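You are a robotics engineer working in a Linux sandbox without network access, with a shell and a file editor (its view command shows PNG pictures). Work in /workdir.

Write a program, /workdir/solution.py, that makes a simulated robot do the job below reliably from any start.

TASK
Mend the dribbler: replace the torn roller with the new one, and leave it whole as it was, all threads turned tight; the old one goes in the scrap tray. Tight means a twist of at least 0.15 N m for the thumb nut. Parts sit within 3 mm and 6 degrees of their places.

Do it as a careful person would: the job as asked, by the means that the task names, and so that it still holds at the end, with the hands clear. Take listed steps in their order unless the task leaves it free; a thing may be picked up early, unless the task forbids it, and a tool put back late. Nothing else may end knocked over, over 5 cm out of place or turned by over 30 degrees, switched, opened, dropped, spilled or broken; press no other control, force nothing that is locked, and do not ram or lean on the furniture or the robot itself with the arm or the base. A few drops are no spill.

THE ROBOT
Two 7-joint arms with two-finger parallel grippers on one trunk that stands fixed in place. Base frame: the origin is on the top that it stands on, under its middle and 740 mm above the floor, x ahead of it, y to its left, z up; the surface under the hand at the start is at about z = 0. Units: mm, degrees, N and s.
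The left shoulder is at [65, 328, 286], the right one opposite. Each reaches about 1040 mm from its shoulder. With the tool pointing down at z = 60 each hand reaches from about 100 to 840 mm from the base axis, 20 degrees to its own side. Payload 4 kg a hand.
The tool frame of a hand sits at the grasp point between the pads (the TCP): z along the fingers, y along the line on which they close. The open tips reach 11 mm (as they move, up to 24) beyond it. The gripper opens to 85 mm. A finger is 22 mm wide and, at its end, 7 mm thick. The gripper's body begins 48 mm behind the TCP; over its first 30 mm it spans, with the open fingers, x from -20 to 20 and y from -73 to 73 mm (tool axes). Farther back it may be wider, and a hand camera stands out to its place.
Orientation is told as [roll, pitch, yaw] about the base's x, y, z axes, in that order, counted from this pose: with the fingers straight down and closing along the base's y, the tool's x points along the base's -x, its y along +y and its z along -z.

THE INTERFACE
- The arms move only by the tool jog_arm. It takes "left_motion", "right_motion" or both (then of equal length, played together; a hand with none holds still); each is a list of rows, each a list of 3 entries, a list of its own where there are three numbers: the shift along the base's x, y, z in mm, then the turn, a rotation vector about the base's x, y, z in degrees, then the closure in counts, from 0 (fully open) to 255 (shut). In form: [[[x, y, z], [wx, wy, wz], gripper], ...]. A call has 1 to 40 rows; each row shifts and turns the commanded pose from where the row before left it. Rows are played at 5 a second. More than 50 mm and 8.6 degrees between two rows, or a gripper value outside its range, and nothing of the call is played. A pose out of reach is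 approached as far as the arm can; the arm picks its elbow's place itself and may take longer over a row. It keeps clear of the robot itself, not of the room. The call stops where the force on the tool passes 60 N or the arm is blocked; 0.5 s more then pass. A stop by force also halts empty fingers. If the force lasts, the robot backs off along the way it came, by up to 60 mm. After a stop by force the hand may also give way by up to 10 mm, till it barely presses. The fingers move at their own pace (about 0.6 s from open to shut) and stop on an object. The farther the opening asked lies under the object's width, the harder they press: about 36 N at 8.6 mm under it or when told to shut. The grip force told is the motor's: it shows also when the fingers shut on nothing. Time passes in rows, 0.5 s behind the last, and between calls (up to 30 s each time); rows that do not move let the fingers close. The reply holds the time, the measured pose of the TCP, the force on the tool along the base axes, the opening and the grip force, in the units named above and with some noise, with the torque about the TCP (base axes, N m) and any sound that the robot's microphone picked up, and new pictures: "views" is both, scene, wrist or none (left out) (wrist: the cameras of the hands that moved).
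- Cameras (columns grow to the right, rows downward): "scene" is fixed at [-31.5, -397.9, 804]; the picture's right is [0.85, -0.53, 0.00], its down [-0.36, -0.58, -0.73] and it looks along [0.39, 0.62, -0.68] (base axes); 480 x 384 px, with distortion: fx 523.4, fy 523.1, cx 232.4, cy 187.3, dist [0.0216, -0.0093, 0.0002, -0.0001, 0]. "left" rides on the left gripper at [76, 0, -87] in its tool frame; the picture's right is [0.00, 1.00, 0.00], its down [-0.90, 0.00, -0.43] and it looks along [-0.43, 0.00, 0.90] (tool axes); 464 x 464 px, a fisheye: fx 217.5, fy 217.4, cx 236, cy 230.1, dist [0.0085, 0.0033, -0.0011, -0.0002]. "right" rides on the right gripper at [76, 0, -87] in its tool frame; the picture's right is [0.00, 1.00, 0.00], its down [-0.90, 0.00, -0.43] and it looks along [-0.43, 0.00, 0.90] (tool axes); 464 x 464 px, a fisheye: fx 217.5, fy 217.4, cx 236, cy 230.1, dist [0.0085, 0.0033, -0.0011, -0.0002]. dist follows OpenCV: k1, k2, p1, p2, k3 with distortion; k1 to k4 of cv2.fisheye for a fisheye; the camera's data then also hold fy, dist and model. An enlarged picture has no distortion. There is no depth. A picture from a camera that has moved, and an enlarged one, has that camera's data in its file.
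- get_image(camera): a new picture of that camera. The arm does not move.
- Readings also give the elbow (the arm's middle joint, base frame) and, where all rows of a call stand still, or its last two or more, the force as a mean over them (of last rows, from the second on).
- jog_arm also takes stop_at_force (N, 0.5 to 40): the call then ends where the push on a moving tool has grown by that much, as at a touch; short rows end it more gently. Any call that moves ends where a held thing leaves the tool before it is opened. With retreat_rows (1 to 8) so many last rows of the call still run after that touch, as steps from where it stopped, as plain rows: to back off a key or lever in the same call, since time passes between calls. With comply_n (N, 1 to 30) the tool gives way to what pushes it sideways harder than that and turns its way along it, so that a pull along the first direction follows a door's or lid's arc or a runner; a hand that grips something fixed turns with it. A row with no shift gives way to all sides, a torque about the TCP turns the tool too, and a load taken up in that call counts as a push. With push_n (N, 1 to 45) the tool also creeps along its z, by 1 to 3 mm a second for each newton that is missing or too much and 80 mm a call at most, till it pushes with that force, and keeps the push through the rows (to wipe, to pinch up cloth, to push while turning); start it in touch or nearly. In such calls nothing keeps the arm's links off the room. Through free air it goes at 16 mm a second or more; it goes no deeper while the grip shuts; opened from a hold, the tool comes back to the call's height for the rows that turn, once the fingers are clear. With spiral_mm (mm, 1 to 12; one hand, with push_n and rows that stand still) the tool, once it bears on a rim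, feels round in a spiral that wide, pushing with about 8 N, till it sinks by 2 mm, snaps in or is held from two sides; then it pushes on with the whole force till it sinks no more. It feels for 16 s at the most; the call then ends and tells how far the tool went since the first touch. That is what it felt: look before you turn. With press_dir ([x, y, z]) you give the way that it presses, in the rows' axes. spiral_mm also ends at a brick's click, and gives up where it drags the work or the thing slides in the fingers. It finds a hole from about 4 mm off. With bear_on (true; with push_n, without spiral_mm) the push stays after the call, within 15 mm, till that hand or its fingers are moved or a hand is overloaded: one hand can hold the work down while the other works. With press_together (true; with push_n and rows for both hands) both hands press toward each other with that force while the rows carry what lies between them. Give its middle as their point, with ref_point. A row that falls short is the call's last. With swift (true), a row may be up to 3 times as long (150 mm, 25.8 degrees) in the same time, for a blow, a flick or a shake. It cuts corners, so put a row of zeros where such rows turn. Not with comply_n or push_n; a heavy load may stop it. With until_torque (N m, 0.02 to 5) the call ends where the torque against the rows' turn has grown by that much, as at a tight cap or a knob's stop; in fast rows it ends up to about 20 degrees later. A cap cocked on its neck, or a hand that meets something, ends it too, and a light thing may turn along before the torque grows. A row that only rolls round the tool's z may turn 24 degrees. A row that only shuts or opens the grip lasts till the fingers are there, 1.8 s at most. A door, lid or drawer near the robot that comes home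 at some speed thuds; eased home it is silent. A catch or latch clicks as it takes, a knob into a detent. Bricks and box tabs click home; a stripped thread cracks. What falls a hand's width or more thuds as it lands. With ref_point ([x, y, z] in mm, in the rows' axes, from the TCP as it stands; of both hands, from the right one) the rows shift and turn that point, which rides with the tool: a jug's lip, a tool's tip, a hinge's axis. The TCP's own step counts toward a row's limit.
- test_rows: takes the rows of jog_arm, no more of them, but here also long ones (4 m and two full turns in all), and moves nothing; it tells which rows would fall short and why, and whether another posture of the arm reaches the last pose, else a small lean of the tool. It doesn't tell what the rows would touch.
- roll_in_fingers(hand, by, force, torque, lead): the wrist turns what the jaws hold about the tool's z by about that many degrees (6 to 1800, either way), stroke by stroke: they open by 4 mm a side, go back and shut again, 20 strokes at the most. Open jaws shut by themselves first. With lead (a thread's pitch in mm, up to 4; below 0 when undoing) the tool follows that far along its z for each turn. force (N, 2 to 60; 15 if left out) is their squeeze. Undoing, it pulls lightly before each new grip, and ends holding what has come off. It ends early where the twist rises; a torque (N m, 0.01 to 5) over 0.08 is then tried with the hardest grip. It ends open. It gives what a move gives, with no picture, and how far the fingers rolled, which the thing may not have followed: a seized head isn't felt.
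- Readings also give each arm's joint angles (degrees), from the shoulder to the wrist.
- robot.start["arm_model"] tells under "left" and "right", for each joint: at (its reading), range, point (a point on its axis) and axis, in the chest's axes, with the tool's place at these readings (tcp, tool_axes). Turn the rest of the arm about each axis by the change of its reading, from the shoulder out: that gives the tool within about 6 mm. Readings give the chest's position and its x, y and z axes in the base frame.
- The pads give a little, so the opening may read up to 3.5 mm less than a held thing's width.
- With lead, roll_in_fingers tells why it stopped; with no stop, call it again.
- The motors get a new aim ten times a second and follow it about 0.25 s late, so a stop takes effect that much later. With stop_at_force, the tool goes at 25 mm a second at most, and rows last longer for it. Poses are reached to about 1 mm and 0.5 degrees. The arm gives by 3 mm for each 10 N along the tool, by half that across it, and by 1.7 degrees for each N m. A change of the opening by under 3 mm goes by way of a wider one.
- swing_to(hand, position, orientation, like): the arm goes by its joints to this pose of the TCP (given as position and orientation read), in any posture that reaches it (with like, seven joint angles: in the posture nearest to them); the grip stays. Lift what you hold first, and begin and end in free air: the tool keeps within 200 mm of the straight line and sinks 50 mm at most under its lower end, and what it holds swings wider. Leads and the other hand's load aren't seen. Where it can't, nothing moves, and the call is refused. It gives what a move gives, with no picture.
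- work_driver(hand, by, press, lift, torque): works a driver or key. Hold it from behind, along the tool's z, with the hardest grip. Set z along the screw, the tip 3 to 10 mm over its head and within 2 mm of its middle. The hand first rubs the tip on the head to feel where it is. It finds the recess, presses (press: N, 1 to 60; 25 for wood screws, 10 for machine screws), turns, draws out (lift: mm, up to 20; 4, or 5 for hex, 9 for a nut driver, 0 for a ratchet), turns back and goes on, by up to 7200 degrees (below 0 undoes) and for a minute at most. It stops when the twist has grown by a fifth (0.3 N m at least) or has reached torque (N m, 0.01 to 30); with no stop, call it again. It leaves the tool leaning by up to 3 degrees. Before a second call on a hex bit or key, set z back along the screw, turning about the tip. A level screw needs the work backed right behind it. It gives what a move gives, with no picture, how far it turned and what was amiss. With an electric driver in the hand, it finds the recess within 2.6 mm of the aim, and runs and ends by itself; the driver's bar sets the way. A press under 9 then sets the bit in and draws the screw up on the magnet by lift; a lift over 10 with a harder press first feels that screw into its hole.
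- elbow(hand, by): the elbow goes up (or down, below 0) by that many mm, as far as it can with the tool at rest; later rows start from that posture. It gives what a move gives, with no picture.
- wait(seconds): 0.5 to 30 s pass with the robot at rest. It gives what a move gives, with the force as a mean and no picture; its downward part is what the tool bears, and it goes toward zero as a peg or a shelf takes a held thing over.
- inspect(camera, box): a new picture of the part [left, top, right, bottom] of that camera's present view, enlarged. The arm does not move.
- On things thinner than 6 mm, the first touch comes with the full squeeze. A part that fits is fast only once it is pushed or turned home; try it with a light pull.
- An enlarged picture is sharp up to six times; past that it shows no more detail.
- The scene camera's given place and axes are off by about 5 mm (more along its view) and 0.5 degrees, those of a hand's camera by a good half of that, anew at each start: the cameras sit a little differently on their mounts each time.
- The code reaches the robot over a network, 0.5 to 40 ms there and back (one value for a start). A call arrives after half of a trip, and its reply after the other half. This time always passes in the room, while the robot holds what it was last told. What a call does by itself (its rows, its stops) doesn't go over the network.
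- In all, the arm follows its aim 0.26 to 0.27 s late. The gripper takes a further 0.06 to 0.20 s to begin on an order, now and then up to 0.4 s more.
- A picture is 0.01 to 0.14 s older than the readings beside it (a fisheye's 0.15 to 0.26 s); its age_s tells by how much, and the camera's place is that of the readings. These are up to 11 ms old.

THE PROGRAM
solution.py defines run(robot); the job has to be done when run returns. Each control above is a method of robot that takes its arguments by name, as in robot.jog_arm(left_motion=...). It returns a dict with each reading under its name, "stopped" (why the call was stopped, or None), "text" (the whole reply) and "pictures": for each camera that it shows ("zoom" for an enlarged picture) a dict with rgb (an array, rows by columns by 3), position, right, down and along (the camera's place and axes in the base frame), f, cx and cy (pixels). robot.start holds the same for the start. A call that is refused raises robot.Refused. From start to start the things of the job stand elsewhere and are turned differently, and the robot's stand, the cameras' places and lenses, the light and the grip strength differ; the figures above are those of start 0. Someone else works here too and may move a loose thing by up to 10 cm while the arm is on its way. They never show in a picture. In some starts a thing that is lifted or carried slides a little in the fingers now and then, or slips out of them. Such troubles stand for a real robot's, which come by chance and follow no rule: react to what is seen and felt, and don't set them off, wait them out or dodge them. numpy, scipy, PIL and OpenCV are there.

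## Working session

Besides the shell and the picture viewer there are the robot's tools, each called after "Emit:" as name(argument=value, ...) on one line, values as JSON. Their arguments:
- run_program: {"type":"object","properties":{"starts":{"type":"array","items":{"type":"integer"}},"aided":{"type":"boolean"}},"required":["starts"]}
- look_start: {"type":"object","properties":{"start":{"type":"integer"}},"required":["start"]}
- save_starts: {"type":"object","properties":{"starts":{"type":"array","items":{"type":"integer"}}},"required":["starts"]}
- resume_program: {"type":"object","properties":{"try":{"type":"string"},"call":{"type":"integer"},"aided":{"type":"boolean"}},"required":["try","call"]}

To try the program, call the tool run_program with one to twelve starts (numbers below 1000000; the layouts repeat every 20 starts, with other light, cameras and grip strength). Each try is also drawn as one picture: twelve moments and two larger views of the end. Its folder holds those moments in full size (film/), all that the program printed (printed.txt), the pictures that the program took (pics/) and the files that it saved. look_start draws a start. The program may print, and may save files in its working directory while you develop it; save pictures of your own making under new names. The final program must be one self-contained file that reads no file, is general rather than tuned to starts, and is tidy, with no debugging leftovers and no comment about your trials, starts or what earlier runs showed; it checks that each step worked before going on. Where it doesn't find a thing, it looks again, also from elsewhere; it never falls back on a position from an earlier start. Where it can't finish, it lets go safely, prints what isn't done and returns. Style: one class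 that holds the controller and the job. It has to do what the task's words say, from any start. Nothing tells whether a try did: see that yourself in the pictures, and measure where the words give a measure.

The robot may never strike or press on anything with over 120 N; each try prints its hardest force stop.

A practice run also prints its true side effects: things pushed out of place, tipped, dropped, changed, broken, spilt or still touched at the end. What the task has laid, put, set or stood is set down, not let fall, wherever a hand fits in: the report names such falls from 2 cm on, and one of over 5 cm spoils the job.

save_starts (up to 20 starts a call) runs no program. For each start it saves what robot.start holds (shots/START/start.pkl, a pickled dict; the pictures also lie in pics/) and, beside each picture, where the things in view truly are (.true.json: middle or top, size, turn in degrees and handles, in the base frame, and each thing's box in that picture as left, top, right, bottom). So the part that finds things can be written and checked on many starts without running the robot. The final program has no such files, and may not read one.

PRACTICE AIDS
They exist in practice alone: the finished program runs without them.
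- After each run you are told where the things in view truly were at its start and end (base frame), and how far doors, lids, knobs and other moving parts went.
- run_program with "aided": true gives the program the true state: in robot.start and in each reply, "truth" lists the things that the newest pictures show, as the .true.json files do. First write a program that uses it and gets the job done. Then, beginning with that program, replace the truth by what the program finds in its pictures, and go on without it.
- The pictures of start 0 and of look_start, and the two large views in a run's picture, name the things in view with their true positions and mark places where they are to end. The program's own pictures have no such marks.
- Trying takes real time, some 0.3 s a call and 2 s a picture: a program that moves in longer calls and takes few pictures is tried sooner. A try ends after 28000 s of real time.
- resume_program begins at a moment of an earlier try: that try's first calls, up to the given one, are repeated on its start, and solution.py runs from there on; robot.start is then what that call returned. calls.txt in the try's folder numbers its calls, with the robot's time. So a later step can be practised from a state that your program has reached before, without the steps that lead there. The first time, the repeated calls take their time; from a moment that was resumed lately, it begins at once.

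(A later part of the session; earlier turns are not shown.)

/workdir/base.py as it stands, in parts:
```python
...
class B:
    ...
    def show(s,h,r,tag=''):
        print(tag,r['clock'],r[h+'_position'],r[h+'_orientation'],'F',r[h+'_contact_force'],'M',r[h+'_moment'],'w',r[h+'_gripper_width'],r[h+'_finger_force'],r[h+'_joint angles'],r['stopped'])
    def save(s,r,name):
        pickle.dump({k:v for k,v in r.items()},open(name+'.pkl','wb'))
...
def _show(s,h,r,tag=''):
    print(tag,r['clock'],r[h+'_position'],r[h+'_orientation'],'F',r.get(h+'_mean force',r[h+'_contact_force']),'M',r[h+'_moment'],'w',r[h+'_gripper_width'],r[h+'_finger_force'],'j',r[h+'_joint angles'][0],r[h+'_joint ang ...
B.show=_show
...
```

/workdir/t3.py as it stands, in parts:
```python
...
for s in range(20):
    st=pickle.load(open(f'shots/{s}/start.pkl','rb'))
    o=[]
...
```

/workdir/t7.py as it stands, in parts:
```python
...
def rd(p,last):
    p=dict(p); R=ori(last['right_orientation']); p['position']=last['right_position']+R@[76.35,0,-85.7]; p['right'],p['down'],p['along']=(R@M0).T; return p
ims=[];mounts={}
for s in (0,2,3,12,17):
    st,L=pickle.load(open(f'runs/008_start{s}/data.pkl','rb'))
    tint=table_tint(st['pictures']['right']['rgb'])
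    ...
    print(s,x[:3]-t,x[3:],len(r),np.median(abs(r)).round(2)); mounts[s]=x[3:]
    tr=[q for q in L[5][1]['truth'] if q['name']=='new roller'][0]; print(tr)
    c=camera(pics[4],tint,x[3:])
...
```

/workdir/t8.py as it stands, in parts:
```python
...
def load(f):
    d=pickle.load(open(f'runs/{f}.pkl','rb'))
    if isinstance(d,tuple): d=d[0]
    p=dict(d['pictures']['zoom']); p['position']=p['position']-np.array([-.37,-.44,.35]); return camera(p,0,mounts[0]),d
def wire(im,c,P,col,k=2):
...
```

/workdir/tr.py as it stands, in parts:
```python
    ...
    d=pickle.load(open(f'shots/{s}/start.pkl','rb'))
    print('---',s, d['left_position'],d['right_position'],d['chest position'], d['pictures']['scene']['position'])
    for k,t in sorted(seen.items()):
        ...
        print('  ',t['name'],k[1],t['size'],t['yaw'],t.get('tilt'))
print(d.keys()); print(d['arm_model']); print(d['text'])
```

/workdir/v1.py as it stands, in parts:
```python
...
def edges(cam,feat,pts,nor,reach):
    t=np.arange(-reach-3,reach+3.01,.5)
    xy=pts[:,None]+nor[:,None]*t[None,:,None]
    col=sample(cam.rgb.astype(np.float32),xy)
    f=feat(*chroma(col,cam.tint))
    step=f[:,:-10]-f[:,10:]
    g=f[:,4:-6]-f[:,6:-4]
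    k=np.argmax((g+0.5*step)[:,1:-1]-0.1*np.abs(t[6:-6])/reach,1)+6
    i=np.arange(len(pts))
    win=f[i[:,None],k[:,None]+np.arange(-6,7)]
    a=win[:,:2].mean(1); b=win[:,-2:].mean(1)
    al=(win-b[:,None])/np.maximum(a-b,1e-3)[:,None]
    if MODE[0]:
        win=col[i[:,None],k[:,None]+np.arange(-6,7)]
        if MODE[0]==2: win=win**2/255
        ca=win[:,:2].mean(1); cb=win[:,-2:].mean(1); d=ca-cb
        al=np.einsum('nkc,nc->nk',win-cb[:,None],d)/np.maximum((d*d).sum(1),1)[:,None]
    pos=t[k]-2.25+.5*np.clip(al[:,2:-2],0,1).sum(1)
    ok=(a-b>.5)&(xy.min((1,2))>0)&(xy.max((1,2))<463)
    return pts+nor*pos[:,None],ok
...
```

View /workdir/pics/m.png

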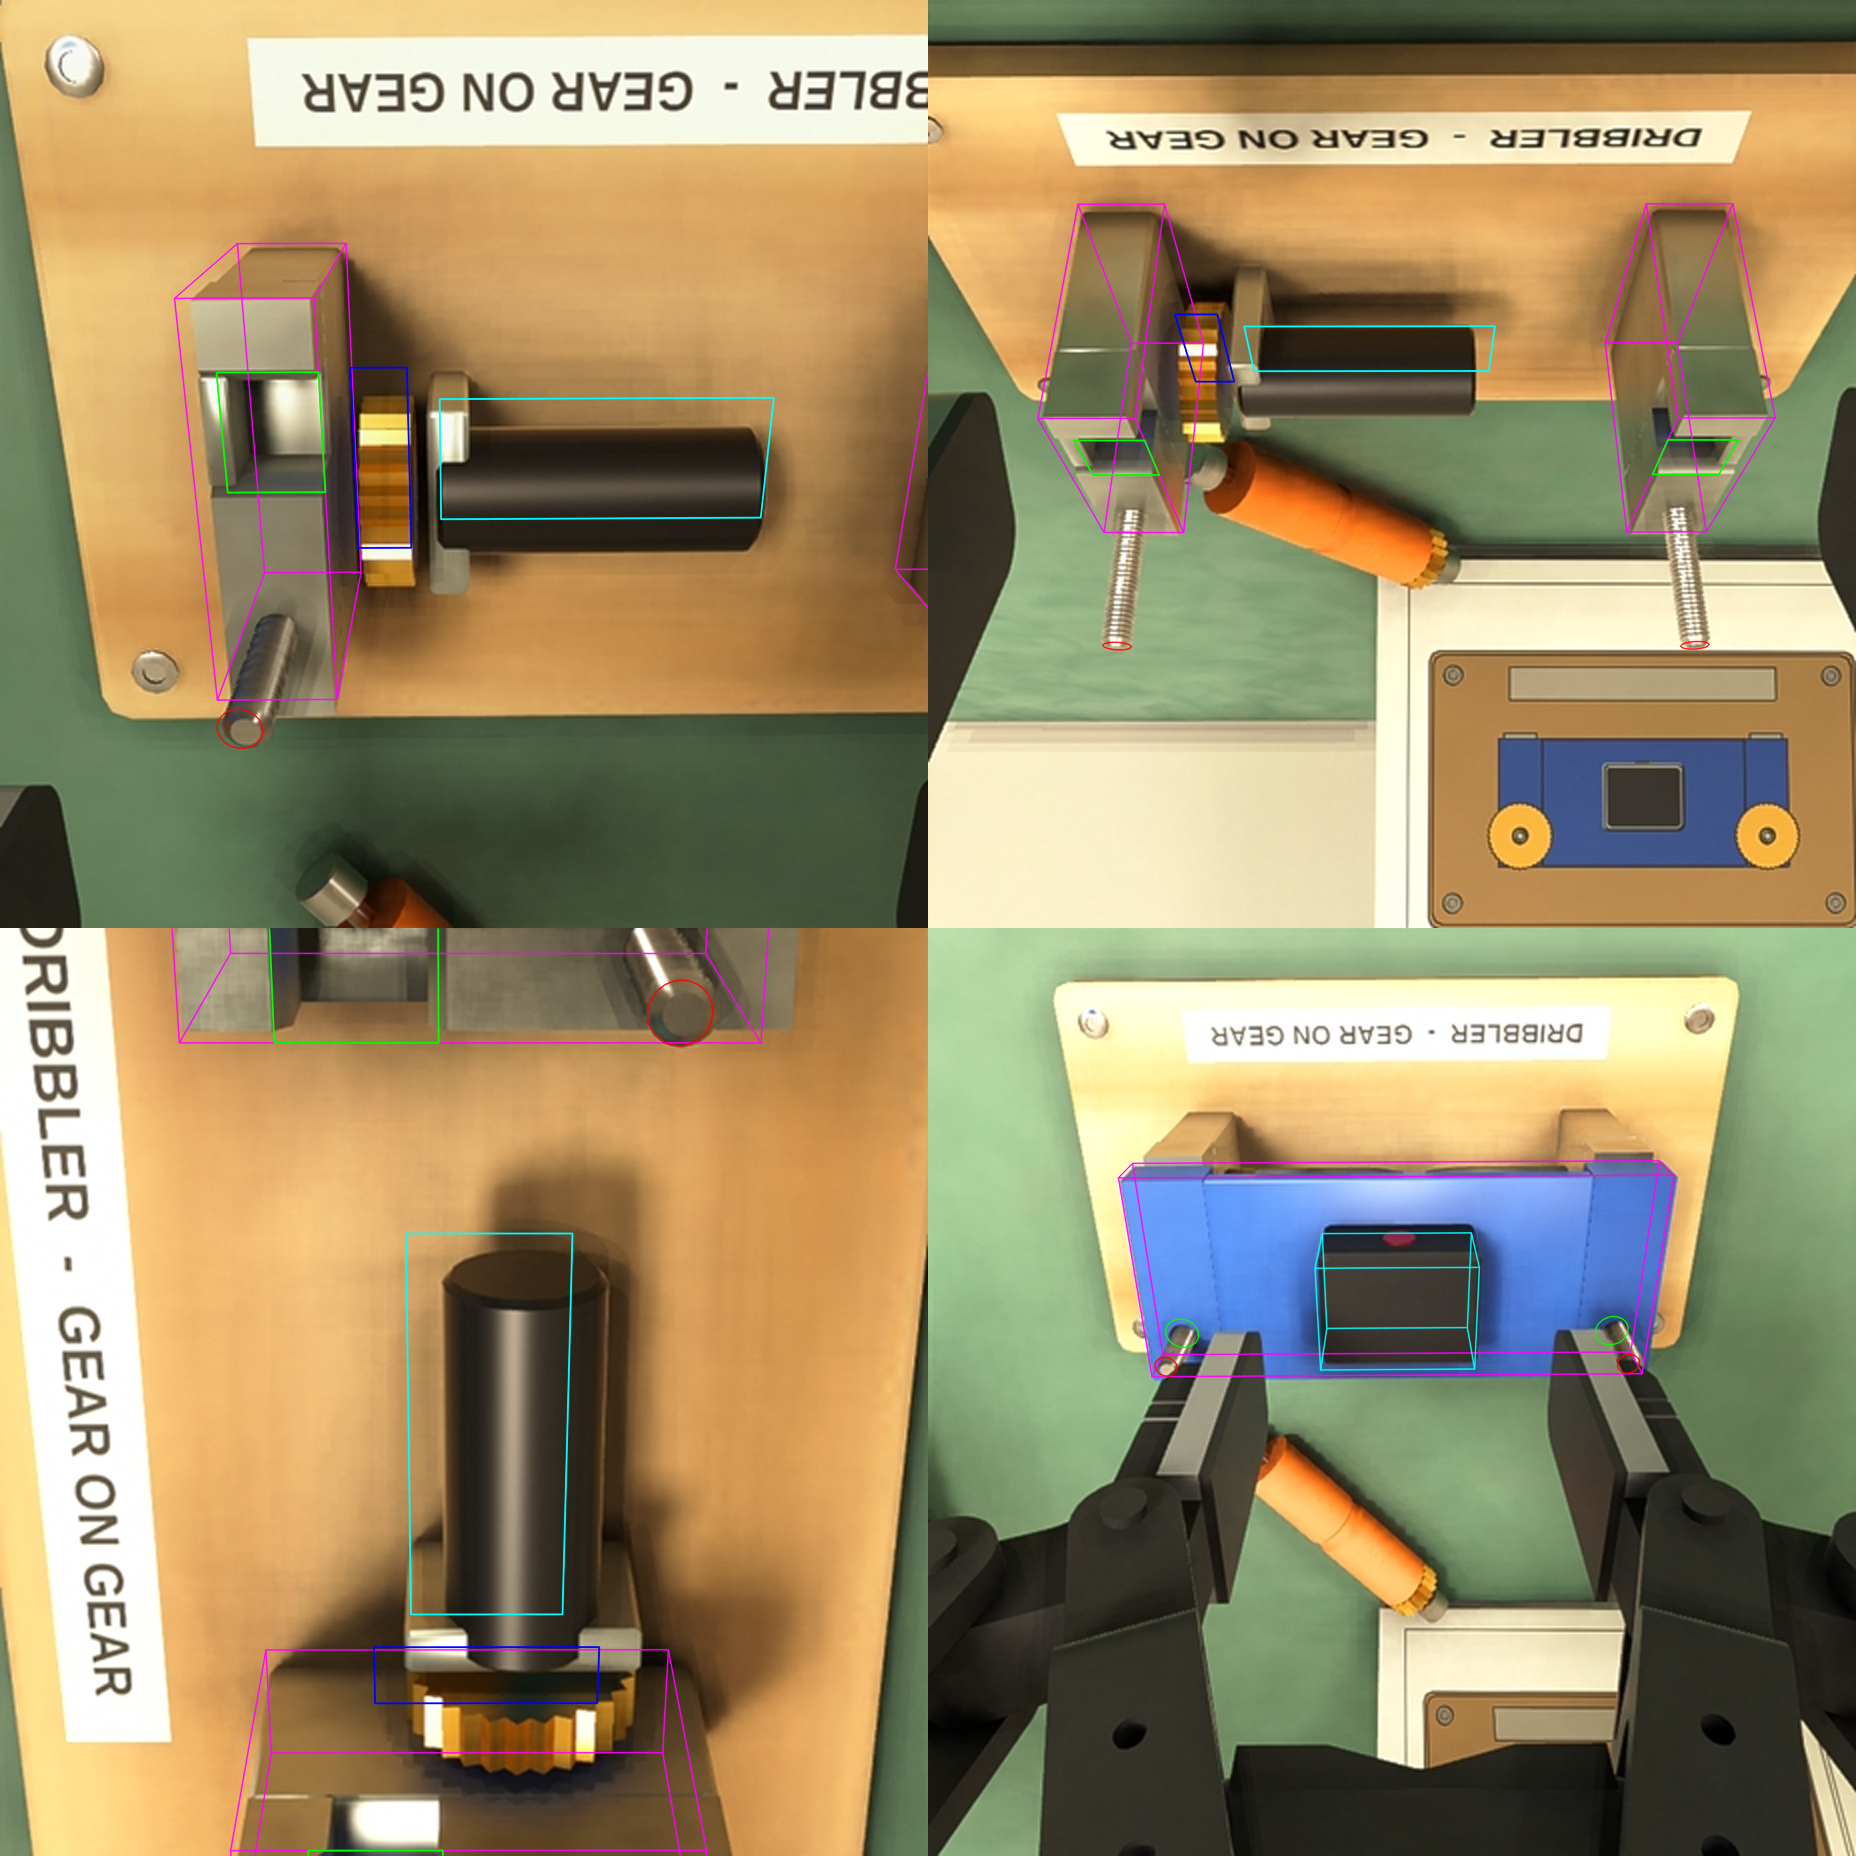

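```bash
cd /workdir; cat > main.py <<'E'
"""Mend the dribbler: swap the torn roller for the new one and close it up again.

One hand does the work and finds everything with its own camera. Lengths are in mm, angles in
degrees, and poses are 4 x 4 matrices in the base frame.
"""
from types import SimpleNamespace

import cv2
import numpy as np
from numpy.linalg import inv, norm
from scipy import ndimage
from scipy.spatial.transform import Rotation


# ---------------------------------------------------------------- geometry

def turn(vector):
    return Rotation.from_rotvec(vector, degrees=True).as_matrix()


def turn_vector(axes):
    return Rotation.from_matrix(axes).as_rotvec(degrees=True)


def frame(place=(0, 0, 0), axes=np.eye(3)):
    pose = np.eye(4)
    pose[:3, :3], pose[:3, 3] = axes, place
    return pose


def level(x=0., y=0., z=0., yaw=0.):
    return frame((x, y, z), turn([0, 0, yaw]))


def apply(pose, points):
    return np.asarray(points, float) @ pose[:3, :3].T + pose[:3, 3]


def heading(pose):
    """Direction of the pose's x axis about the vertical."""
    return np.degrees(np.arctan2(pose[1, 0], pose[0, 0]))


def wrap(angle):
    return (angle + 180) % 360 - 180


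def gap(a, b):
    """Level distance between two poses."""
    return norm(a[:2, 3] - b[:2, 3])


def nudged(pose, change, axes=np.eye(3)):
    """The pose shifted by change[:3] and turned in place by change[3:], both along the axes."""
    return frame(pose[:3, 3] + axes @ change[:3], turn(axes @ change[3:]) @ pose[:3, :3])


def unrolled(pose, up):
    """The pose turned about its own x axis till its z axis is as near to up as it gets."""
    side = np.cross(up, pose[:3, 0])
    side /= norm(side)
    return frame(pose[:3, 3], np.column_stack([pose[:3, 0], side, np.cross(pose[:3, 0], side)]))


def box(x0, x1, y0, y1, z0, z1):
    return np.array([[x, y, z] for x in (x0, x1) for y in (y0, y1) for z in (z0, z1)], float)


def ring(radius, z):
    angle = np.radians(np.arange(0, 360, 12))
    return np.column_stack([radius * np.cos(angle), radius * np.sin(angle), np.full(len(angle), z)])


# ---------------------------------------------------------------- the hand and the dribbler

DOWN = frame(axes=np.diag([-1., 1., -1.]))      # the tool with its fingers straight down
UP = np.array([0., 0., 1.])
STILL = [0., 0., 0.]
SHUT, WIDE = 0., 85.
TIP = 23.3                                      # how far the fingertips reach beyond the TCP
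WRIST_SWING = 150.                              # the last joint works between plus and minus this


def finger_points(opening, side, back):
    """Points in one finger and its links, in the tool frame, up to `back` behind the TCP."""
    behind = np.arange(-TIP, back, 3.2)
    knots = [-TIP, -17.2, -17, 25, 48, 75]
    half = np.interp(behind, knots, [11, 11, 11, 14, 20, 38])
    thick = np.interp(behind, knots, [7.5, 7.5, 13.5, 32, 50, 54])
    return np.array([[x * w, side * (opening / 2 + y * t), -z]
                     for z, w, t in zip(behind, half, thick)
                     for x in np.linspace(-1, 1, 7) for y in np.linspace(0, 1, 5)])


def hand_points(opening):
    camera_body = [[x, y, -68] for x in range(20, 101, 8) for y in range(-24, 25, 8)]
    return np.vstack([finger_points(opening, 1, 75), finger_points(opening, -1, 75), camera_body])


# The dribbler's frame lies on the table under the bridge's middle, with x towards the studs.
PLATE = box(-55, 45, -80, 80, 0, 8)
CHEEKS = [box(-25, 24, 40, 52, 0, 46), box(-25, 24, -52, -40, 0, 46)]
STUDS = [box(9, 15, 43, 49, 0, 68), box(9, 15, -49, -43, 0, 68)]
DRIVE = [box(-5, 11, -28, 13, 0, 32), box(-9, 15, -38, -24, 0, 36)]
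BODY = [PLATE, *CHEEKS, *STUDS, *DRIVE]
ROLLER_SEAT = level(-11, 0, 40, -90)            # a roller's x axis points to its gear
BRIDGE_SEAT = level(z=46)
NUT_SEATS = [level(12, -46, 55), level(12, 46, 55)]
THREAD_RISE = 5.                                # a nut's height over its seat where the thread begins
PITCH = 0.8
TIGHT = 0.23                                    # N m, with a margin over the 0.15 asked for
RUBBER = (-36.5, 30.5)                          # the ends of the rubber along a roller
LEAFLET_SLOPE, LEAFLET_DEPTH = 265 / 193, 200.


# ---------------------------------------------------------------- colours

def chroma(rgb, tint=(0., 0.)):
    """Red and blue against green, as logarithms counted from the table's tint, and lightness."""
    logs = np.log(np.asarray(rgb, np.float32) + 8)
    return SimpleNamespace(r=logs[..., 0] - logs[..., 1] - tint[0],
                           b=logs[..., 2] - logs[..., 1] - tint[1], light=logs.max(-1))


def table_tint(picture):
    c = chroma(picture['rgb'][60:250, 100:360])
    table = (c.r < -.04) & (c.b < -.12) & (c.light > 4)
    return np.median(c.r[table]), np.median(c.b[table])


def ramp(value, low, high):
    return np.clip((value - low) / (high - low), 0, 1)


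def not_table(c):
    return ramp(np.hypot(c.r, c.b), .04, .24)


def warm(c):
    return ramp(c.r, .05, .32)


def wooden(c):
    return (c.r > .2) & (c.r < .65) & (c.b > -.4) & (c.b < 0)


def pale(c):
    return (abs(c.r - .23) < .15) & (abs(c.b - .2) < .2)


def blue(c):
    return ramp(c.b - c.r, 0, .6)


def red(c):
    return ramp(c.r, .6, 1) * ramp(c.b, -.4, -.15)


def orange(c):
    return ramp(c.r, .38, .72) * ramp(-c.b, .15, .45) * ramp(c.r + .5 * c.b, .05, .3)


def brass(c):
    return ramp(-c.b, .3, .55) * ramp(c.r + .5 * c.b, .3, .15)


def dark(c):
    return -c.light / .8


# ---------------------------------------------------------------- pictures

def camera(picture, pose, tint):
    return SimpleNamespace(
        rgb=picture['rgb'].astype(np.float32), pose=pose, tint=tint, hidden=None,
        f=np.array([picture['f'], picture.get('fy', picture['f'])]),
        centre=np.array([picture['cx'], picture['cy']]),
        dist=picture['dist'] if picture.get('model') == 'fisheye' else None)


def given_pose(picture):
    axes = np.column_stack([picture[name] for name in ('right', 'down', 'along')])
    return frame(picture['position'], Rotation.from_matrix(axes).as_matrix())


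def project(cam, points):
    q = (np.asarray(points, float) - cam.pose[:3, 3]) @ cam.pose[:3, :3]
    if cam.dist is None:
        return q[..., :2] / np.maximum(q[..., 2:], 1) * cam.f + cam.centre
    radius = np.hypot(q[..., 0], q[..., 1]) + 1e-9
    angle = np.arctan2(radius, q[..., 2])
    bent = angle * np.polyval([*cam.dist[::-1], 1], angle ** 2)
    return q[..., :2] * (bent / radius)[..., None] * cam.f + cam.centre


def sample(image, px):
    px = np.asarray(px, np.float32)
    return cv2.remap(image, px[..., 0], px[..., 1], cv2.INTER_LINEAR)


def colours(cam, points):
    """The chroma that the picture shows at a list of points."""
    return chroma(sample(cam.rgb, project(cam, points)[None])[0], cam.tint)


def visible(cam, px):
    return sample(cam.hidden, px) + (sample(np.ones_like(cam.hidden), px) == 0) == 0


def fill_hull(mask, px):
    cv2.fillConvexPoly(mask, cv2.convexHull(np.round(px).astype(np.int32)), 1)
    return mask


# ---------------------------------------------------------------- fitting outlines

def convex_outline(corners, colour, keep=None):
    def rim(cam, pose):
        px = project(cam, apply(pose, corners)).astype(np.float32)
        return corners[cv2.convexHull(px, returnPoints=False).ravel()]
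    return SimpleNamespace(rim=rim, colour=colour, keep=keep)


def rubber_rim(cam, pose):
    """The border of a roller's rubber as the camera sees it; the gear hides one end face."""
    eye = apply(inv(pose), cam.pose[:3, 3])
    half = np.arccos(9 / np.hypot(eye[1], eye[2]))
    plain_end = 2 * np.pi - half if eye[0] < RUBBER[0] else -half
    angle = np.arctan2(eye[2], eye[1]) + np.r_[np.linspace(-half, half, 16), np.linspace(half, plain_end, 16)]
    return np.column_stack([np.repeat(RUBBER[::-1], 16), 9 * np.cos(angle), 9 * np.sin(angle)])


PLATE_OUTLINE = convex_outline(PLATE, warm)
BRIDGE_OUTLINE = convex_outline(box(-22.9, 22.9, -53.9, 53.9, 6, 9), blue,
                                keep=lambda p: (p[:, 2] > 8.9) | (abs(p[:, 1]) < 32))
RUBBER_OUTLINE = SimpleNamespace(rim=rubber_rim, colour=orange, keep=None)
NUT_OUTLINE = convex_outline(np.vstack([ring(11.7, 4), ring(11.7, 14)]), not_table)
BORE_OUTLINE = convex_outline(ring(2.9, 14), dark)


def trace(cam, pose, outline, reach):
    """Seeks the outline's edge within `reach` pixels of where the pose puts it.

    Gives the points of the outline that were matched, their normals and matches in the picture,
    and how many points were in view.
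    """
    rim = outline.rim(cam, pose)
    px = project(cam, apply(pose, rim))
    side = np.roll(px, -1, 0) - px
    length = norm(side, axis=1)
    ends = np.cumsum(length)
    along = np.arange(1.5, ends[-1], 3)
    k = np.searchsorted(ends, along)
    points = rim[k] + (np.roll(rim, -1, 0) - rim)[k] * (1 - (ends[k] - along) / length[k])[:, None]
    outward = np.sign(np.sum(px[:, 0] * side[:, 1] - px[:, 1] * side[:, 0]))
    normals = outward * side[k, ::-1] * [1, -1] / length[k, None]
    px = project(cam, apply(pose, points))

    offsets = np.arange(-reach - 3, reach + 3.1, .5)
    rays = px[:, None] + normals[:, None] * offsets[:, None]
    rgb = sample(cam.rgb, rays)
    score = outline.colour(chroma(rgb, cam.tint))
    fall = score[:, 4:-6] - score[:, 6:-4] + .5 * (score[:, :-10] - score[:, 10:])
    best = np.argmax(fall[:, 1:-1] - .1 * abs(offsets[6:-6]) / reach, 1) + 6
    window = np.arange(len(px))[:, None], best[:, None] + np.arange(-6, 7)
    rgb, score = rgb[window], score[window]
    inner, outer = rgb[:, :2].mean(1), rgb[:, -2:].mean(1)
    contrast = np.maximum(np.sum((inner - outer) ** 2, 1), 1)
    share = np.einsum('nkc,nc->nk', rgb[:, 2:-2] - outer[:, None], inner - outer) / contrast[:, None]
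    matches = px + normals * (offsets[best] - 2.25 + .5 * np.clip(share, 0, 1).sum(1))[:, None]

    shown = visible(cam, px[None])[0] & (outline.keep(points) if outline.keep else True)
    good = shown & visible(cam, rays[window]).all(1) & (score[:, :2].mean(1) - score[:, -2:].mean(1) > .45)
    return points[good], normals[good], matches[good], shown.sum()


def fit(scene, spread, reaches=(24, 12, 6, 3)):
    """Finds the numbers x that lay scene(x), a list of (camera, pose, outline), on the pictures.

    spread tells how far each number may be from zero. Also gives the share of the edges that fit.
    """
    x, stiffness = np.zeros(len(spread)), 1 / np.square(spread)
    for reach in reaches:
        traced = [trace(*item, reach) for item in scene(x)]

        def misses(trial):
            return np.concatenate([np.sum((project(cam, apply(pose, points)) - matches) * normals, 1)
                                   for (cam, pose, _), (points, normals, matches, _) in zip(scene(trial), traced)])

        for scale in (reach, reach / 2, reach / 4, reach / 4):
            miss = misses(x)
            slope = np.column_stack([(misses(x + step) - miss) * 100 for step in np.eye(len(x)) / 100])
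            weighted = slope.T / (1 + (miss / scale) ** 2)
            x = x - np.linalg.solve(weighted @ slope + np.diag(stiffness), weighted @ miss + stiffness * x)
    return x, np.sum(abs(misses(x)) < 2) / max(sum(item[3] for item in traced), 20)


def fit_pose(cam, guess, outline, spread, axes=np.eye(3), reaches=(24, 12, 6, 3)):
    change, quality = fit(lambda x: [(cam, nudged(guess, x, axes), outline)], spread, reaches)
    return nudged(guess, change, axes), quality


def gear_ahead(cam, roller):
    """Whether the gear is at that end of the rubber to which the roller's x axis points."""
    eye = apply(inv(roller), cam.pose[:3, 3])
    angle = np.arctan2(eye[2], eye[1]) + np.linspace(-1.1, 1.1, 15)
    band = np.array([[s, 8.5 * np.cos(a), 8.5 * np.sin(a)] for s in (2, 3.5, 5) for a in angle])
    ahead = colours(cam, apply(roller, band + [RUBBER[1], 0, 0]))
    behind = colours(cam, apply(roller, band * [-1, 1, 1] + [RUBBER[0], 0, 0]))
    return brass(ahead).mean() >= brass(behind).mean()


def holes_ahead(cam, bridge, x):
    """Whether the blue is broken, by holes or nuts, on the side to which the x axis points."""
    spots = np.vstack([ring(r, 9) + [x, y, 0] for r in (.7, 1.8) for y in (-46, 46)])
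    ahead, behind = (colours(cam, apply(bridge, spots * [side, 1, 1])) for side in (1, -1))
    return np.mean(blue(ahead) * np.exp(ahead.light)) < np.mean(blue(behind) * np.exp(behind.light))


# ---------------------------------------------------------------- the table from above

CELL = 2.
GRID = np.stack(np.meshgrid(np.arange(0, 820, CELL), np.arange(-680, 680, CELL), [0.], indexing='ij'), -1)[:, :, 0]


def cells(points):
    index = np.round((points[..., :2] - GRID[0, 0, :2]) / CELL).astype(int)
    return tuple(np.clip(index[..., k], 0, GRID.shape[k] - 1) for k in (0, 1))


def footprint(points):
    return fill_hull(np.zeros(GRID.shape[:2], np.uint8), np.column_stack(cells(points)[::-1])) > 0


def shadow(view, points):
    """The cells that a convex thing covers in a view from above, with a small rim."""
    dropped = view.eye + (points - view.eye) * (view.eye[2] / (view.eye[2] - points[:, 2:]))
    return ndimage.binary_dilation(footprint(dropped), iterations=2)


def from_above(cam, laden=False):
    """Lays a fisheye picture on the table, and tells what stands on the table from what does not."""
    px = project(cam, GRID)
    off = px - cam.centre
    seen = (off[..., 1] < 20) & (norm(off, axis=-1) < 215)
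    if laden:
        seen &= (off[..., 1] < -75) | (abs(off[..., 0]) > 115)
    c = chroma(sample(cam.rgb, px), cam.tint)
    bare = seen & (not_table(c) < .5) & (c.light > 3.4)
    labels, _ = ndimage.label(ndimage.binary_opening(seen & (bare | ~pale(c))))
    mostly_table = np.flatnonzero(np.bincount(labels[bare & (labels > 0)], minlength=1) > 1500)
    table = ndimage.binary_fill_holes(np.isin(labels, mostly_table))
    return SimpleNamespace(cam=cam, eye=cam.pose[:3, 3], c=c, seen=seen, table=table, bare=bare & table)


def patches(view, mask, z, lengths, widths):
    """The level poses, x along the length, of the patches of this size, taken to be at height z."""
    found = []
    for border in cv2.findContours((mask & view.table).astype(np.uint8), cv2.RETR_LIST, cv2.CHAIN_APPROX_NONE)[0]:
        spots = view.eye + (GRID[border[:, 0, 1], border[:, 0, 0]] - view.eye) * (1 - z / view.eye[2])
        (x, y), (length, width), yaw = cv2.minAreaRect(spots[:, :2].astype(np.float32))
        if length < width:
            length, width, yaw = width, length, yaw + 90
        outer = cv2.contourArea(border, oriented=True) < 0
        if outer and lengths[0] < length + CELL < lengths[1] and widths[0] < width + CELL < widths[1]:
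            found.append(level(x, y, z, yaw))
    return found


def spot_dribbler(view):
    """The dribbler is a blue bar on a wooden plate with table round it, unlike its printed likeness."""
    for bar in patches(view, blue(view.c) > .6, 55, (88, 125), (36, 62)):
        pose = level(*bar[:2, 3], 0, heading(bar) + 90)
        if not holes_ahead(view.cam, pose @ BRIDGE_SEAT, 15):
            pose = pose @ level(yaw=180)
        plate = footprint(apply(pose, PLATE))
        around = footprint(apply(pose, box(-80, 70, -105, 105, 0, 0))) & ~plate
        if wooden(view.c)[plate].mean() > .2 and view.bare[around].mean() > .3:
            return pose
    return None


def spot_leaflet(view, near):
    """The footprint of the leaning leaflet, from the longest straight border of the table nearby."""
    border = GRID[view.table & ndimage.binary_dilation(view.seen & ~view.table)][:, :2] - near[:2, 3]
    close = border[norm(border, axis=1) < 300]
    normals = ring(1, 0)[:1, :2] @ turn(np.outer(np.arange(360), UP))[:, :2, :2]
    votes = np.array([np.histogram(close @ normal[0], np.arange(40, 305, 5))[0] for normal in normals])
    which, depth = np.unravel_index(votes.argmax(), votes.shape)
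    if votes.max() < 35:
        return None
    pose = level(*near[:2, 3], 0, np.degrees(np.arctan2(*normals[which, 0, ::-1]))) @ level(42.5 + 5 * depth)
    local = apply(inv(pose), np.column_stack([border + near[:2, 3], np.zeros(len(border))]))
    along = np.sort(local[abs(local[:, 0]) < 6, 1])
    run = max(np.split(along, np.flatnonzero(np.diff(along) > 110) + 1), key=len)
    return SimpleNamespace(pose=pose, span=(run[0] - 6, run[-1] + 6))


# ---------------------------------------------------------------- the loose parts

def part(name, width, opening, hold, rest, bounds, room):
    """width: between the pads; opening: to take it; hold: the TCP's height over its origin;
    rest: its origin's height over what it lies on; room: the bare table that it needs round it."""
    return SimpleNamespace(name=name, width=width, opening=opening, hold=hold, rest=rest, bounds=bounds, room=room)


NUT = part('thumb nut', 24, 36, 27.5, 0, box(-12, 12, -12, 12, 0, 14), 55)
BRIDGE = part('bridge', 30, 46, 35, 0, box(-23, 23, -54, 54, 0, 25), 88)
NEW_ROLLER = part('new roller', 18, 32, 17, 9, box(-53, 53, -9, 9, -9, 9), 78)
TORN_ROLLER = part('torn roller', 18, 32, 17, 9, NEW_ROLLER.bounds, 78)
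ROLLER_REVERSED = level(sum(RUBBER), 0, 0, 180)     # the same rubber with the gear at its other end


class DribblerMender:
    """Moves the arms and does the job.

    A LookupError means that a part is not where it should be, and the step is tried again;
    a RuntimeError ends the job.
    """

    def __init__(self, robot):
        self.robot = robot
        self.reply = robot.start
        self.hand = 'right'
        self.aim = self.opening = self.mount = self.tint = None
        self.load = self.held = None            # the part in the hand, and its pose in the tool frame
        self.dribbler = self.tray = self.leaflet = self.view = None
        self.clutter = np.full(GRID.shape[:2], 32.)
        self.nuts_on = []

    # ------------------------------------------------------------ readings and motion

    def reading(self, name):
        return self.reply[f'{self.hand}_{name}']

    def tool(self):
        axes = Rotation.from_euler('xyz', self.reading('orientation'), degrees=True).as_matrix()
        return frame(self.reading('position'), axes) @ DOWN

    def use(self, hand):
        """Makes this hand, still as it was at the start, the one that moves and looks."""
        picture = self.robot.start['pictures'][hand]
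        self.hand, self.opening = hand, WIDE
        self.aim = self.tool()
        self.mount = inv(self.aim) @ given_pose(picture)
        self.tint = table_tint(picture)

    def shoulder(self, hand=None):
        joint = self.robot.start['arm_model'][hand or self.hand]['point'][1]
        return level(*(np.array(self.robot.start['chest position']) + joint))

    def wrist(self):
        """The angle of the last joint, counted anticlockwise from above."""
        sense = np.sign(self.robot.start['arm_model'][self.hand]['axis'][6][2])
        return sense * self.reading('joint angles')[6]

    def wrist_at(self, goal, spin):
        """Where the last joint will be at the goal if the tool turns by `spin` on its way."""
        now, then = (pose[:2, 3] - self.shoulder()[:2, 3] for pose in (self.aim, goal))
        return self.wrist() + spin - wrap(np.degrees(np.arctan2(*then[::-1]) - np.arctan2(*now[::-1])))

    def row(self, shift=STILL, spin=STILL):
        counts = int(np.clip(round((WIDE - self.opening) * 3), 0, 255))
        return [[float(v) for v in shift], [float(v) for v in spin], counts]

    def rows_to(self, goal, step=35., spin=None):
        """Rows straight from the aim to the goal, by the shorter turn unless `spin` is given."""
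        yaw = [heading(pose @ DOWN) for pose in (self.aim, goal)]
        lean = [turn_vector((level(yaw=-y) @ pose @ DOWN)[:3, :3]) for y, pose in zip(yaw, (self.aim, goal))]
        spin = wrap(yaw[1] - yaw[0]) if spin is None else spin
        shift = goal[:3, 3] - self.aim[:3, 3]
        count = int(max(1, np.ceil(norm(shift) / step), np.ceil(np.hypot(spin, norm(lean[1] - lean[0])) / 8)))
        axes = [turn(UP * (yaw[0] + spin * t)) @ turn(lean[0] + (lean[1] - lean[0]) * t)
                for t in np.linspace(0, 1, count + 1)]
        return [self.row(shift / count, turn_vector(b @ a.T)) for a, b in zip(axes, axes[1:])]

    def rolling(self, angle):
        count = int(np.ceil(abs(angle) / 23.5))
        return [self.row(spin=-self.aim[:3, 2] * angle / count) for _ in range(count)]

    def play(self, rows, **options):
        """Plays the rows and keeps track of the commanded pose. Tells whether they were stopped."""
        for first in range(0, len(rows), 40):
            batch = rows[first:first + 40]
            self.reply = self.robot.jog_arm(**{f'{self.hand}_motion': batch}, **options)
            if self.reply['stopped'] or 'push_n' in options:
                self.aim = self.tool()
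                self.check_load()
                return bool(self.reply['stopped'])
            for shift, spin, _ in batch:
                self.aim = nudged(self.aim, np.r_[shift, spin])
        self.check_load()
        return False

    def check_load(self):
        if self.load and self.reading('gripper_width') < self.load.width - 6:
            lost, self.load = self.load, None
            raise LookupError(f'the {lost.name} slipped out of the fingers')

    def move(self, goal, step=35., spin=None):
        """Moves through free air. The aim is drawn a little towards the pose that is read."""
        stopped = self.play(self.rows_to(goal, step, spin) + [self.row()], )
        tool = self.tool()
        miss = np.r_[tool[:3, 3] - goal[:3, 3], turn_vector(tool[:3, :3] @ goal[:3, :3].T)]
        if stopped or norm(miss[:3]) > 8 or norm(miss[3:]) > 4:
            self.aim = tool
            raise LookupError(f'the hand did not get to {goal[:3, 3].round()}: {self.reply["stopped"]}')
        self.aim = nudged(self.aim, miss * .2)

    def feel_to(self, goal, step=1.5, force=3.):
        """Moves gently towards the goal. Tells whether something was touched on the way."""
        return self.play(self.rows_to(goal, step), stop_at_force=force)

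    def set_fingers(self, opening):
        self.opening = opening
        if opening > SHUT:
            self.load = None
        self.play([self.row()])

    def travel(self, goal, spread=None):
        """Goes to the goal over whatever stands between, turning the way that the wrist has room for.

        The goal is raised if it is lower than is safe; `spread` is the opening to arrive with.
        """
        start, way = self.aim[:2, 3], goal[:2, 3] - self.aim[:2, 3]
        share = np.clip((GRID[..., :2] - start) @ way / max(way @ way, 1e-6), 0, 1)
        distance = norm(GRID[..., :2] - start - share[..., None] * way, axis=-1)
        heights = self.heights()
        safe = max(heights[distance < 75].max() + 48, heights[distance < 110].max() - 40)
        if self.aim[2, 3] < safe - 1:
            self.move(level(z=safe - self.aim[2, 3]) @ self.aim, 20)
        if spread is not None:
            self.opening = spread
        spin = wrap(heading(goal @ DOWN) - heading(self.aim @ DOWN))
        wrist = self.wrist_at(goal, spin)
        if abs(wrist) > 180:
            spin -= 360 * np.sign(wrist)
        self.move(level(z=max(safe - goal[2, 3], 0)) @ goal, 30 if self.load else 45, spin)

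    def easy_pose(self, place):
        """An upright tool pose at this place that leaves the last joint where it is, or less far out."""
        wrist = self.wrist_at(frame(place), 0)
        return level(*place, heading(self.aim @ DOWN) + np.clip(wrist, -140, 140) - wrist) @ DOWN

    def strain(self, goal):
        """A cost that grows as the goal takes the last joint towards its stops."""
        wrist = wrap(self.wrist_at(goal, heading(goal @ DOWN) - heading(self.aim @ DOWN)))
        return max(abs(wrist) - 130, 0) / 25 + abs(wrist - self.wrist()) / 400

    # ------------------------------------------------------------ looking

    def look(self):
        picture = self.robot.get_image(camera=self.hand)['pictures'][self.hand]
        return camera(picture, self.tool() @ self.mount, self.tint)

    def look_close(self, points):
        """An enlarged picture of these points, with the fingers masked."""
        tool = self.tool()
        whole = camera(self.robot.start['pictures'][self.hand], tool @ self.mount, self.tint)
        px = project(whole, points)
        half = np.clip(np.ptp(px, axis=0).max() / 2 + 14, 45, 150)
        middle = np.clip((px.min(0) + px.max(0)) / 2, half, whole.rgb.shape[0] - half)
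        area = [int(v) for v in (*(middle - half), *(middle + half))]
        cam = camera(self.robot.inspect(camera=self.hand, box=area)['pictures']['zoom'], whole.pose, self.tint)
        cam.hidden = np.zeros(cam.rgb.shape[:2], np.uint8)
        for side in (-1, 1):
            finger = finger_points(self.reading('gripper_width') - 1, side, 45)
            fill_hull(cam.hidden, project(cam, apply(tool, finger)))
        return cam

    def survey(self, stand):
        """Looks at the table from high over a place in the dribbler's frame, and notes what stands there."""
        x, y, yaw = stand
        self.travel(self.dribbler @ level(x, y, 330, yaw) @ DOWN, None if self.load else WIDE)
        view = self.view = from_above(self.look(), laden=bool(self.load))
        clutter = np.where(view.bare, 0., np.where(wooden(view.c), 12., 32.))
        clutter[shadow(view, apply(self.dribbler, np.vstack([PLATE, box(-25, 25, -58, 58, 0, 72)])))] = 0
        self.clutter[view.seen] = ndimage.median_filter(clutter, 3)[view.seen]
        if not self.load and (yaw == 0 or self.leaflet is None):
            self.leaflet = spot_leaflet(view, self.dribbler) or self.leaflet
        return view

    def search(self, spot, what):
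        """Surveys the table from one place after another till spot(view) gives something."""
        for stand in ((40, -50, 0), (40, -190, 0), (-30, -50, 180), (-50, 60, 0), (0, -120, -90)):
            found = spot(self.survey(stand))
            if found is not None:
                return found
        raise LookupError(f'the {what} is not to be seen')

    def heights(self):
        """How high things stand on each cell of the table."""
        heights = self.clutter.copy()
        for block in BODY:
            covered = footprint(apply(self.dribbler, block))
            heights[covered] = np.maximum(heights[covered], block[:, 2].max())
        if self.leaflet:
            x, y, _ = np.moveaxis(apply(inv(self.leaflet.pose), GRID), -1, 0)
            under = (x > -3) & (x < LEAFLET_DEPTH) & (y > self.leaflet.span[0]) & (y < self.leaflet.span[1])
            heights[under] = np.minimum((x[under] + 3) * LEAFLET_SLOPE, 268)
        return heights

    def spot_part(self, view, item, near):
        """Where the view shows such a part lying loose; of several, the one nearest to `near`."""
        c = view.c
        if item is NEW_ROLLER:
            found = [p @ level(-np.mean(RUBBER)) for p in patches(view, orange(c) > .5, 10, (48, 85), (9, 28))]
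        elif item is TORN_ROLLER:
            grey = ndimage.binary_opening(pale(c) & ~view.bare, iterations=2)
            found = [p for p in patches(view, grey, 10, (52, 105), (11, 28)) if gap(p, self.dribbler) > 60]
        elif item is BRIDGE:
            found = [p @ level(z=-9, yaw=90) for p in patches(view, blue(c) > .6, 9, (88, 135), (36, 68))]
        else:
            found = [p @ level(z=-9) for p in patches(view, ~view.bare, 9, (19, 38), (17, 33))]
        return min(found, key=lambda pose: gap(pose, near), default=None)

    def measure(self, item, guess):
        """The exact pose of a part that lies near the guess, or None if it is not there."""
        cam = self.look_close(apply(guess, item.bounds))
        if item is NEW_ROLLER:
            pose, _ = fit_pose(cam, guess, RUBBER_OUTLINE, [8, 8, 5, 5, 5, 8])
            if not gear_ahead(cam, pose):
                pose = pose @ ROLLER_REVERSED
            pose, quality = fit_pose(cam, pose, RUBBER_OUTLINE, [8, 8, 5, 5, 5, 8], reaches=(12, 6, 3))
            if pose[2, 3] < 12:
                flat = level(*pose[:2, 3], 9, heading(pose))
                pose, quality = fit_pose(cam, flat, RUBBER_OUTLINE, [8, 8, .01, .01, .01, 8], reaches=(6, 3))
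            pose = unrolled(pose, UP)
        elif item is BRIDGE:
            pose, quality = fit_pose(cam, guess, BRIDGE_OUTLINE, [8, 8, .1, .1, .1, 8])
            if not holes_ahead(cam, pose, 12):
                pose = pose @ level(yaw=180)
        elif item is NUT:
            pose, quality = fit_pose(cam, guess, NUT_OUTLINE, [8, 8, .01, .01, .01, .01])
        else:
            pose, quality = guess, 1.
        return pose if quality > .4 else None

    def measure_load(self):
        """Finds anew how the part lies in the fingers."""
        tool = self.tool()
        outline, spread = {NUT.name: (BORE_OUTLINE, [4, .3, .01, .01, .01, .01]),
                           BRIDGE.name: (BRIDGE_OUTLINE, [4, .5, 2, .1, 3, .5]),
                           NEW_ROLLER.name: (RUBBER_OUTLINE, [5, .5, 1, .1, 3, .3])}[self.load.name]
        cam = self.look_close(apply(tool @ self.held, self.load.bounds))
        pose, quality = fit_pose(cam, tool @ self.held, outline, spread, tool[:3, :3], (32, 16, 8, 4, 3))
        if quality < .35:
            raise LookupError(f'the {self.load.name} does not lie as it should in the fingers')
        self.held = inv(tool) @ pose

    # ------------------------------------------------------------ taking and putting down

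    def plan_grasp(self, item, pose, margins):
        """The tool pose and opening that take the part most squarely with room for the hand."""
        if item is NUT:
            options = [(0, level(z=item.hold, yaw=yaw)) for yaw in range(0, 360, 30)]
        elif item is BRIDGE:
            options = [(yaw / 180, level(z=item.hold, yaw=yaw)) for yaw in (0, 180)]
        else:
            options = [(abs(shift) / 5 + 2 * (abs(shift) > 9) + abs(lean) / 6 + rise + yaw / 360,
                        frame((shift, 0, 0), turn([lean, 0, 0])) @ level(z=item.hold + rise, yaw=yaw))
                       for shift in (0, 7, -7, 15, -15, 23, -23) for lean in (0, 8, -8, 16, -16, 26, -26)
                       for rise in (0, 2.5) for yaw in (0, 180)]
        plans = []
        for narrower in (0, 6):
            hand = hand_points(item.opening - narrower)
            for cost, grip in options:
                grasp = pose @ grip @ DOWN
                points = apply(grasp, hand)
                where = cells(points)
                crowding = next((penalty for penalty, heights in margins
                                 if (points[:, 2] > heights[where] + .8).all()), None)
                if crowding is not None:
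                    plans.append((cost + crowding + narrower / 4 + self.strain(grasp), grasp, item.opening - narrower))
        if not plans:
            raise LookupError(f'there is no room for the fingers round the {item.name}')
        return min(plans, key=lambda plan: plan[0])[1:]

    def margins(self, item, pose):
        """The heights round a part, widened by a large, a middling and a small margin."""
        self.clutter[shadow(self.view, apply(pose, item.bounds))] = 0
        heights = self.heights().astype(np.float32)
        return [(penalty, cv2.dilate(heights, cv2.getStructuringElement(cv2.MORPH_ELLIPSE, (size, size))))
                for penalty, size in ((0, 7), (1, 5), (3, 3), (9, 1))]

    def take(self, item, pose, grasp):
        """Comes down round a part from over it and shuts the fingers on it."""
        if self.feel_to(grasp, 5, 4) and norm(self.aim[:3, 3] - grasp[:3, 3]) > 3:
            self.move(self.aim @ level(z=-30))
            raise LookupError(f'something is in the way of the fingers at the {item.name}')
        self.set_fingers(SHUT)
        if not -5 < self.reading('gripper_width') - item.width < 2.5:
            self.set_fingers(item.opening)
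            self.move(self.aim @ level(z=-30))
            raise LookupError(f'the fingers did not close on the {item.name}')
        self.load, self.held = item, inv(self.tool()) @ pose
        self.held[1, 3] = 0
        if item in (NEW_ROLLER, TORN_ROLLER):
            self.held = unrolled(self.held, -UP)

    def fetch(self, item):
        """Finds a loose part and picks it up, with a last look just before the hand comes down."""
        near = self.aim
        pose = self.search(lambda view: self.spot_part(view, item, near), item.name)
        margins = self.margins(item, pose)
        grasp, opening = self.plan_grasp(item, pose, margins)
        for _ in range(3):
            hover = grasp @ level(z=-70)
            self.travel(hover, opening)
            pose = self.measure(item, pose)
            if pose is None:
                break
            grasp, opening = self.plan_grasp(item, pose, margins)
            if gap(grasp @ level(z=-70), hover) < 20 and norm(turn_vector((inv(hover) @ grasp)[:3, :3])) < 25:
                self.opening = opening
                self.move(grasp @ level(z=-45))
                self.take(item, pose, grasp)
                self.move(level(z=25) @ self.aim, 10)
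                return
        raise LookupError(f'the {item.name} is no longer where it was')

    def free_spot(self, room):
        """The nearest place with this much bare table round it, away from the robot's own body."""
        clear = ndimage.distance_transform_edt(ndimage.binary_closing(self.view.bare)) * CELL
        bases = np.min([norm(GRID[..., :2] - pose[:2, 3], axis=-1)
                        for pose in (level(), self.shoulder('left'), self.shoulder('right'))], axis=0)
        cost = norm(GRID[..., :2] - self.aim[:2, 3], axis=-1) + 12 * np.maximum(room - clear, 0)
        cost[(bases < 225) | (clear < .75 * room)] = np.inf
        if not np.isfinite(cost.min()):
            raise LookupError('there is no free place on the table')
        return GRID[np.unravel_index(cost.argmin(), cost.shape)]

    def lay(self, goal, ground):
        """Lays the load down with the tool at the goal, if the picture shows the right ground there."""
        item = self.load
        self.travel(level(z=60) @ goal)
        cam = self.look()
        spots = apply(goal @ DOWN, np.vstack([ring(r, 0) for r in (.3, .5)]) * item.room)
        spots[:, 2] = goal[2, 3] - item.hold - item.rest
        held = apply(self.tool() @ self.held, item.bounds * 1.15)
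        cam.hidden = fill_hull(np.zeros(cam.rgb.shape[:2], np.uint8), project(cam, held))
        px = project(cam, spots)
        shown = visible(cam, px[None])[0] & (px[:, 1] < cam.centre[1] + 12)
        if shown.any() and ground(colours(cam, spots[shown])).mean() < .75:
            self.view = None
            raise LookupError(f'the place for the {item.name} is no longer as it was')
        self.move(level(z=22) @ goal, 20)
        if not self.feel_to(level(z=-10) @ goal, 2.5) or self.aim[2, 3] > goal[2, 3] + 18:
            self.view = None
            raise LookupError(f'the {item.name} did not come to rest where it should')
        self.clutter[footprint(apply(self.aim @ self.held, item.bounds))] = 32
        self.set_fingers(item.opening)
        self.move(level(z=45) @ self.aim, 15)

    def park(self):
        """Lays the load on the bare table."""
        if self.view is None:
            self.survey((40, -50, 0))
        tool = self.easy_pose(self.free_spot(self.load.room))
        lying = level(*tool[:2, 3], self.load.rest, heading(tool @ self.held))
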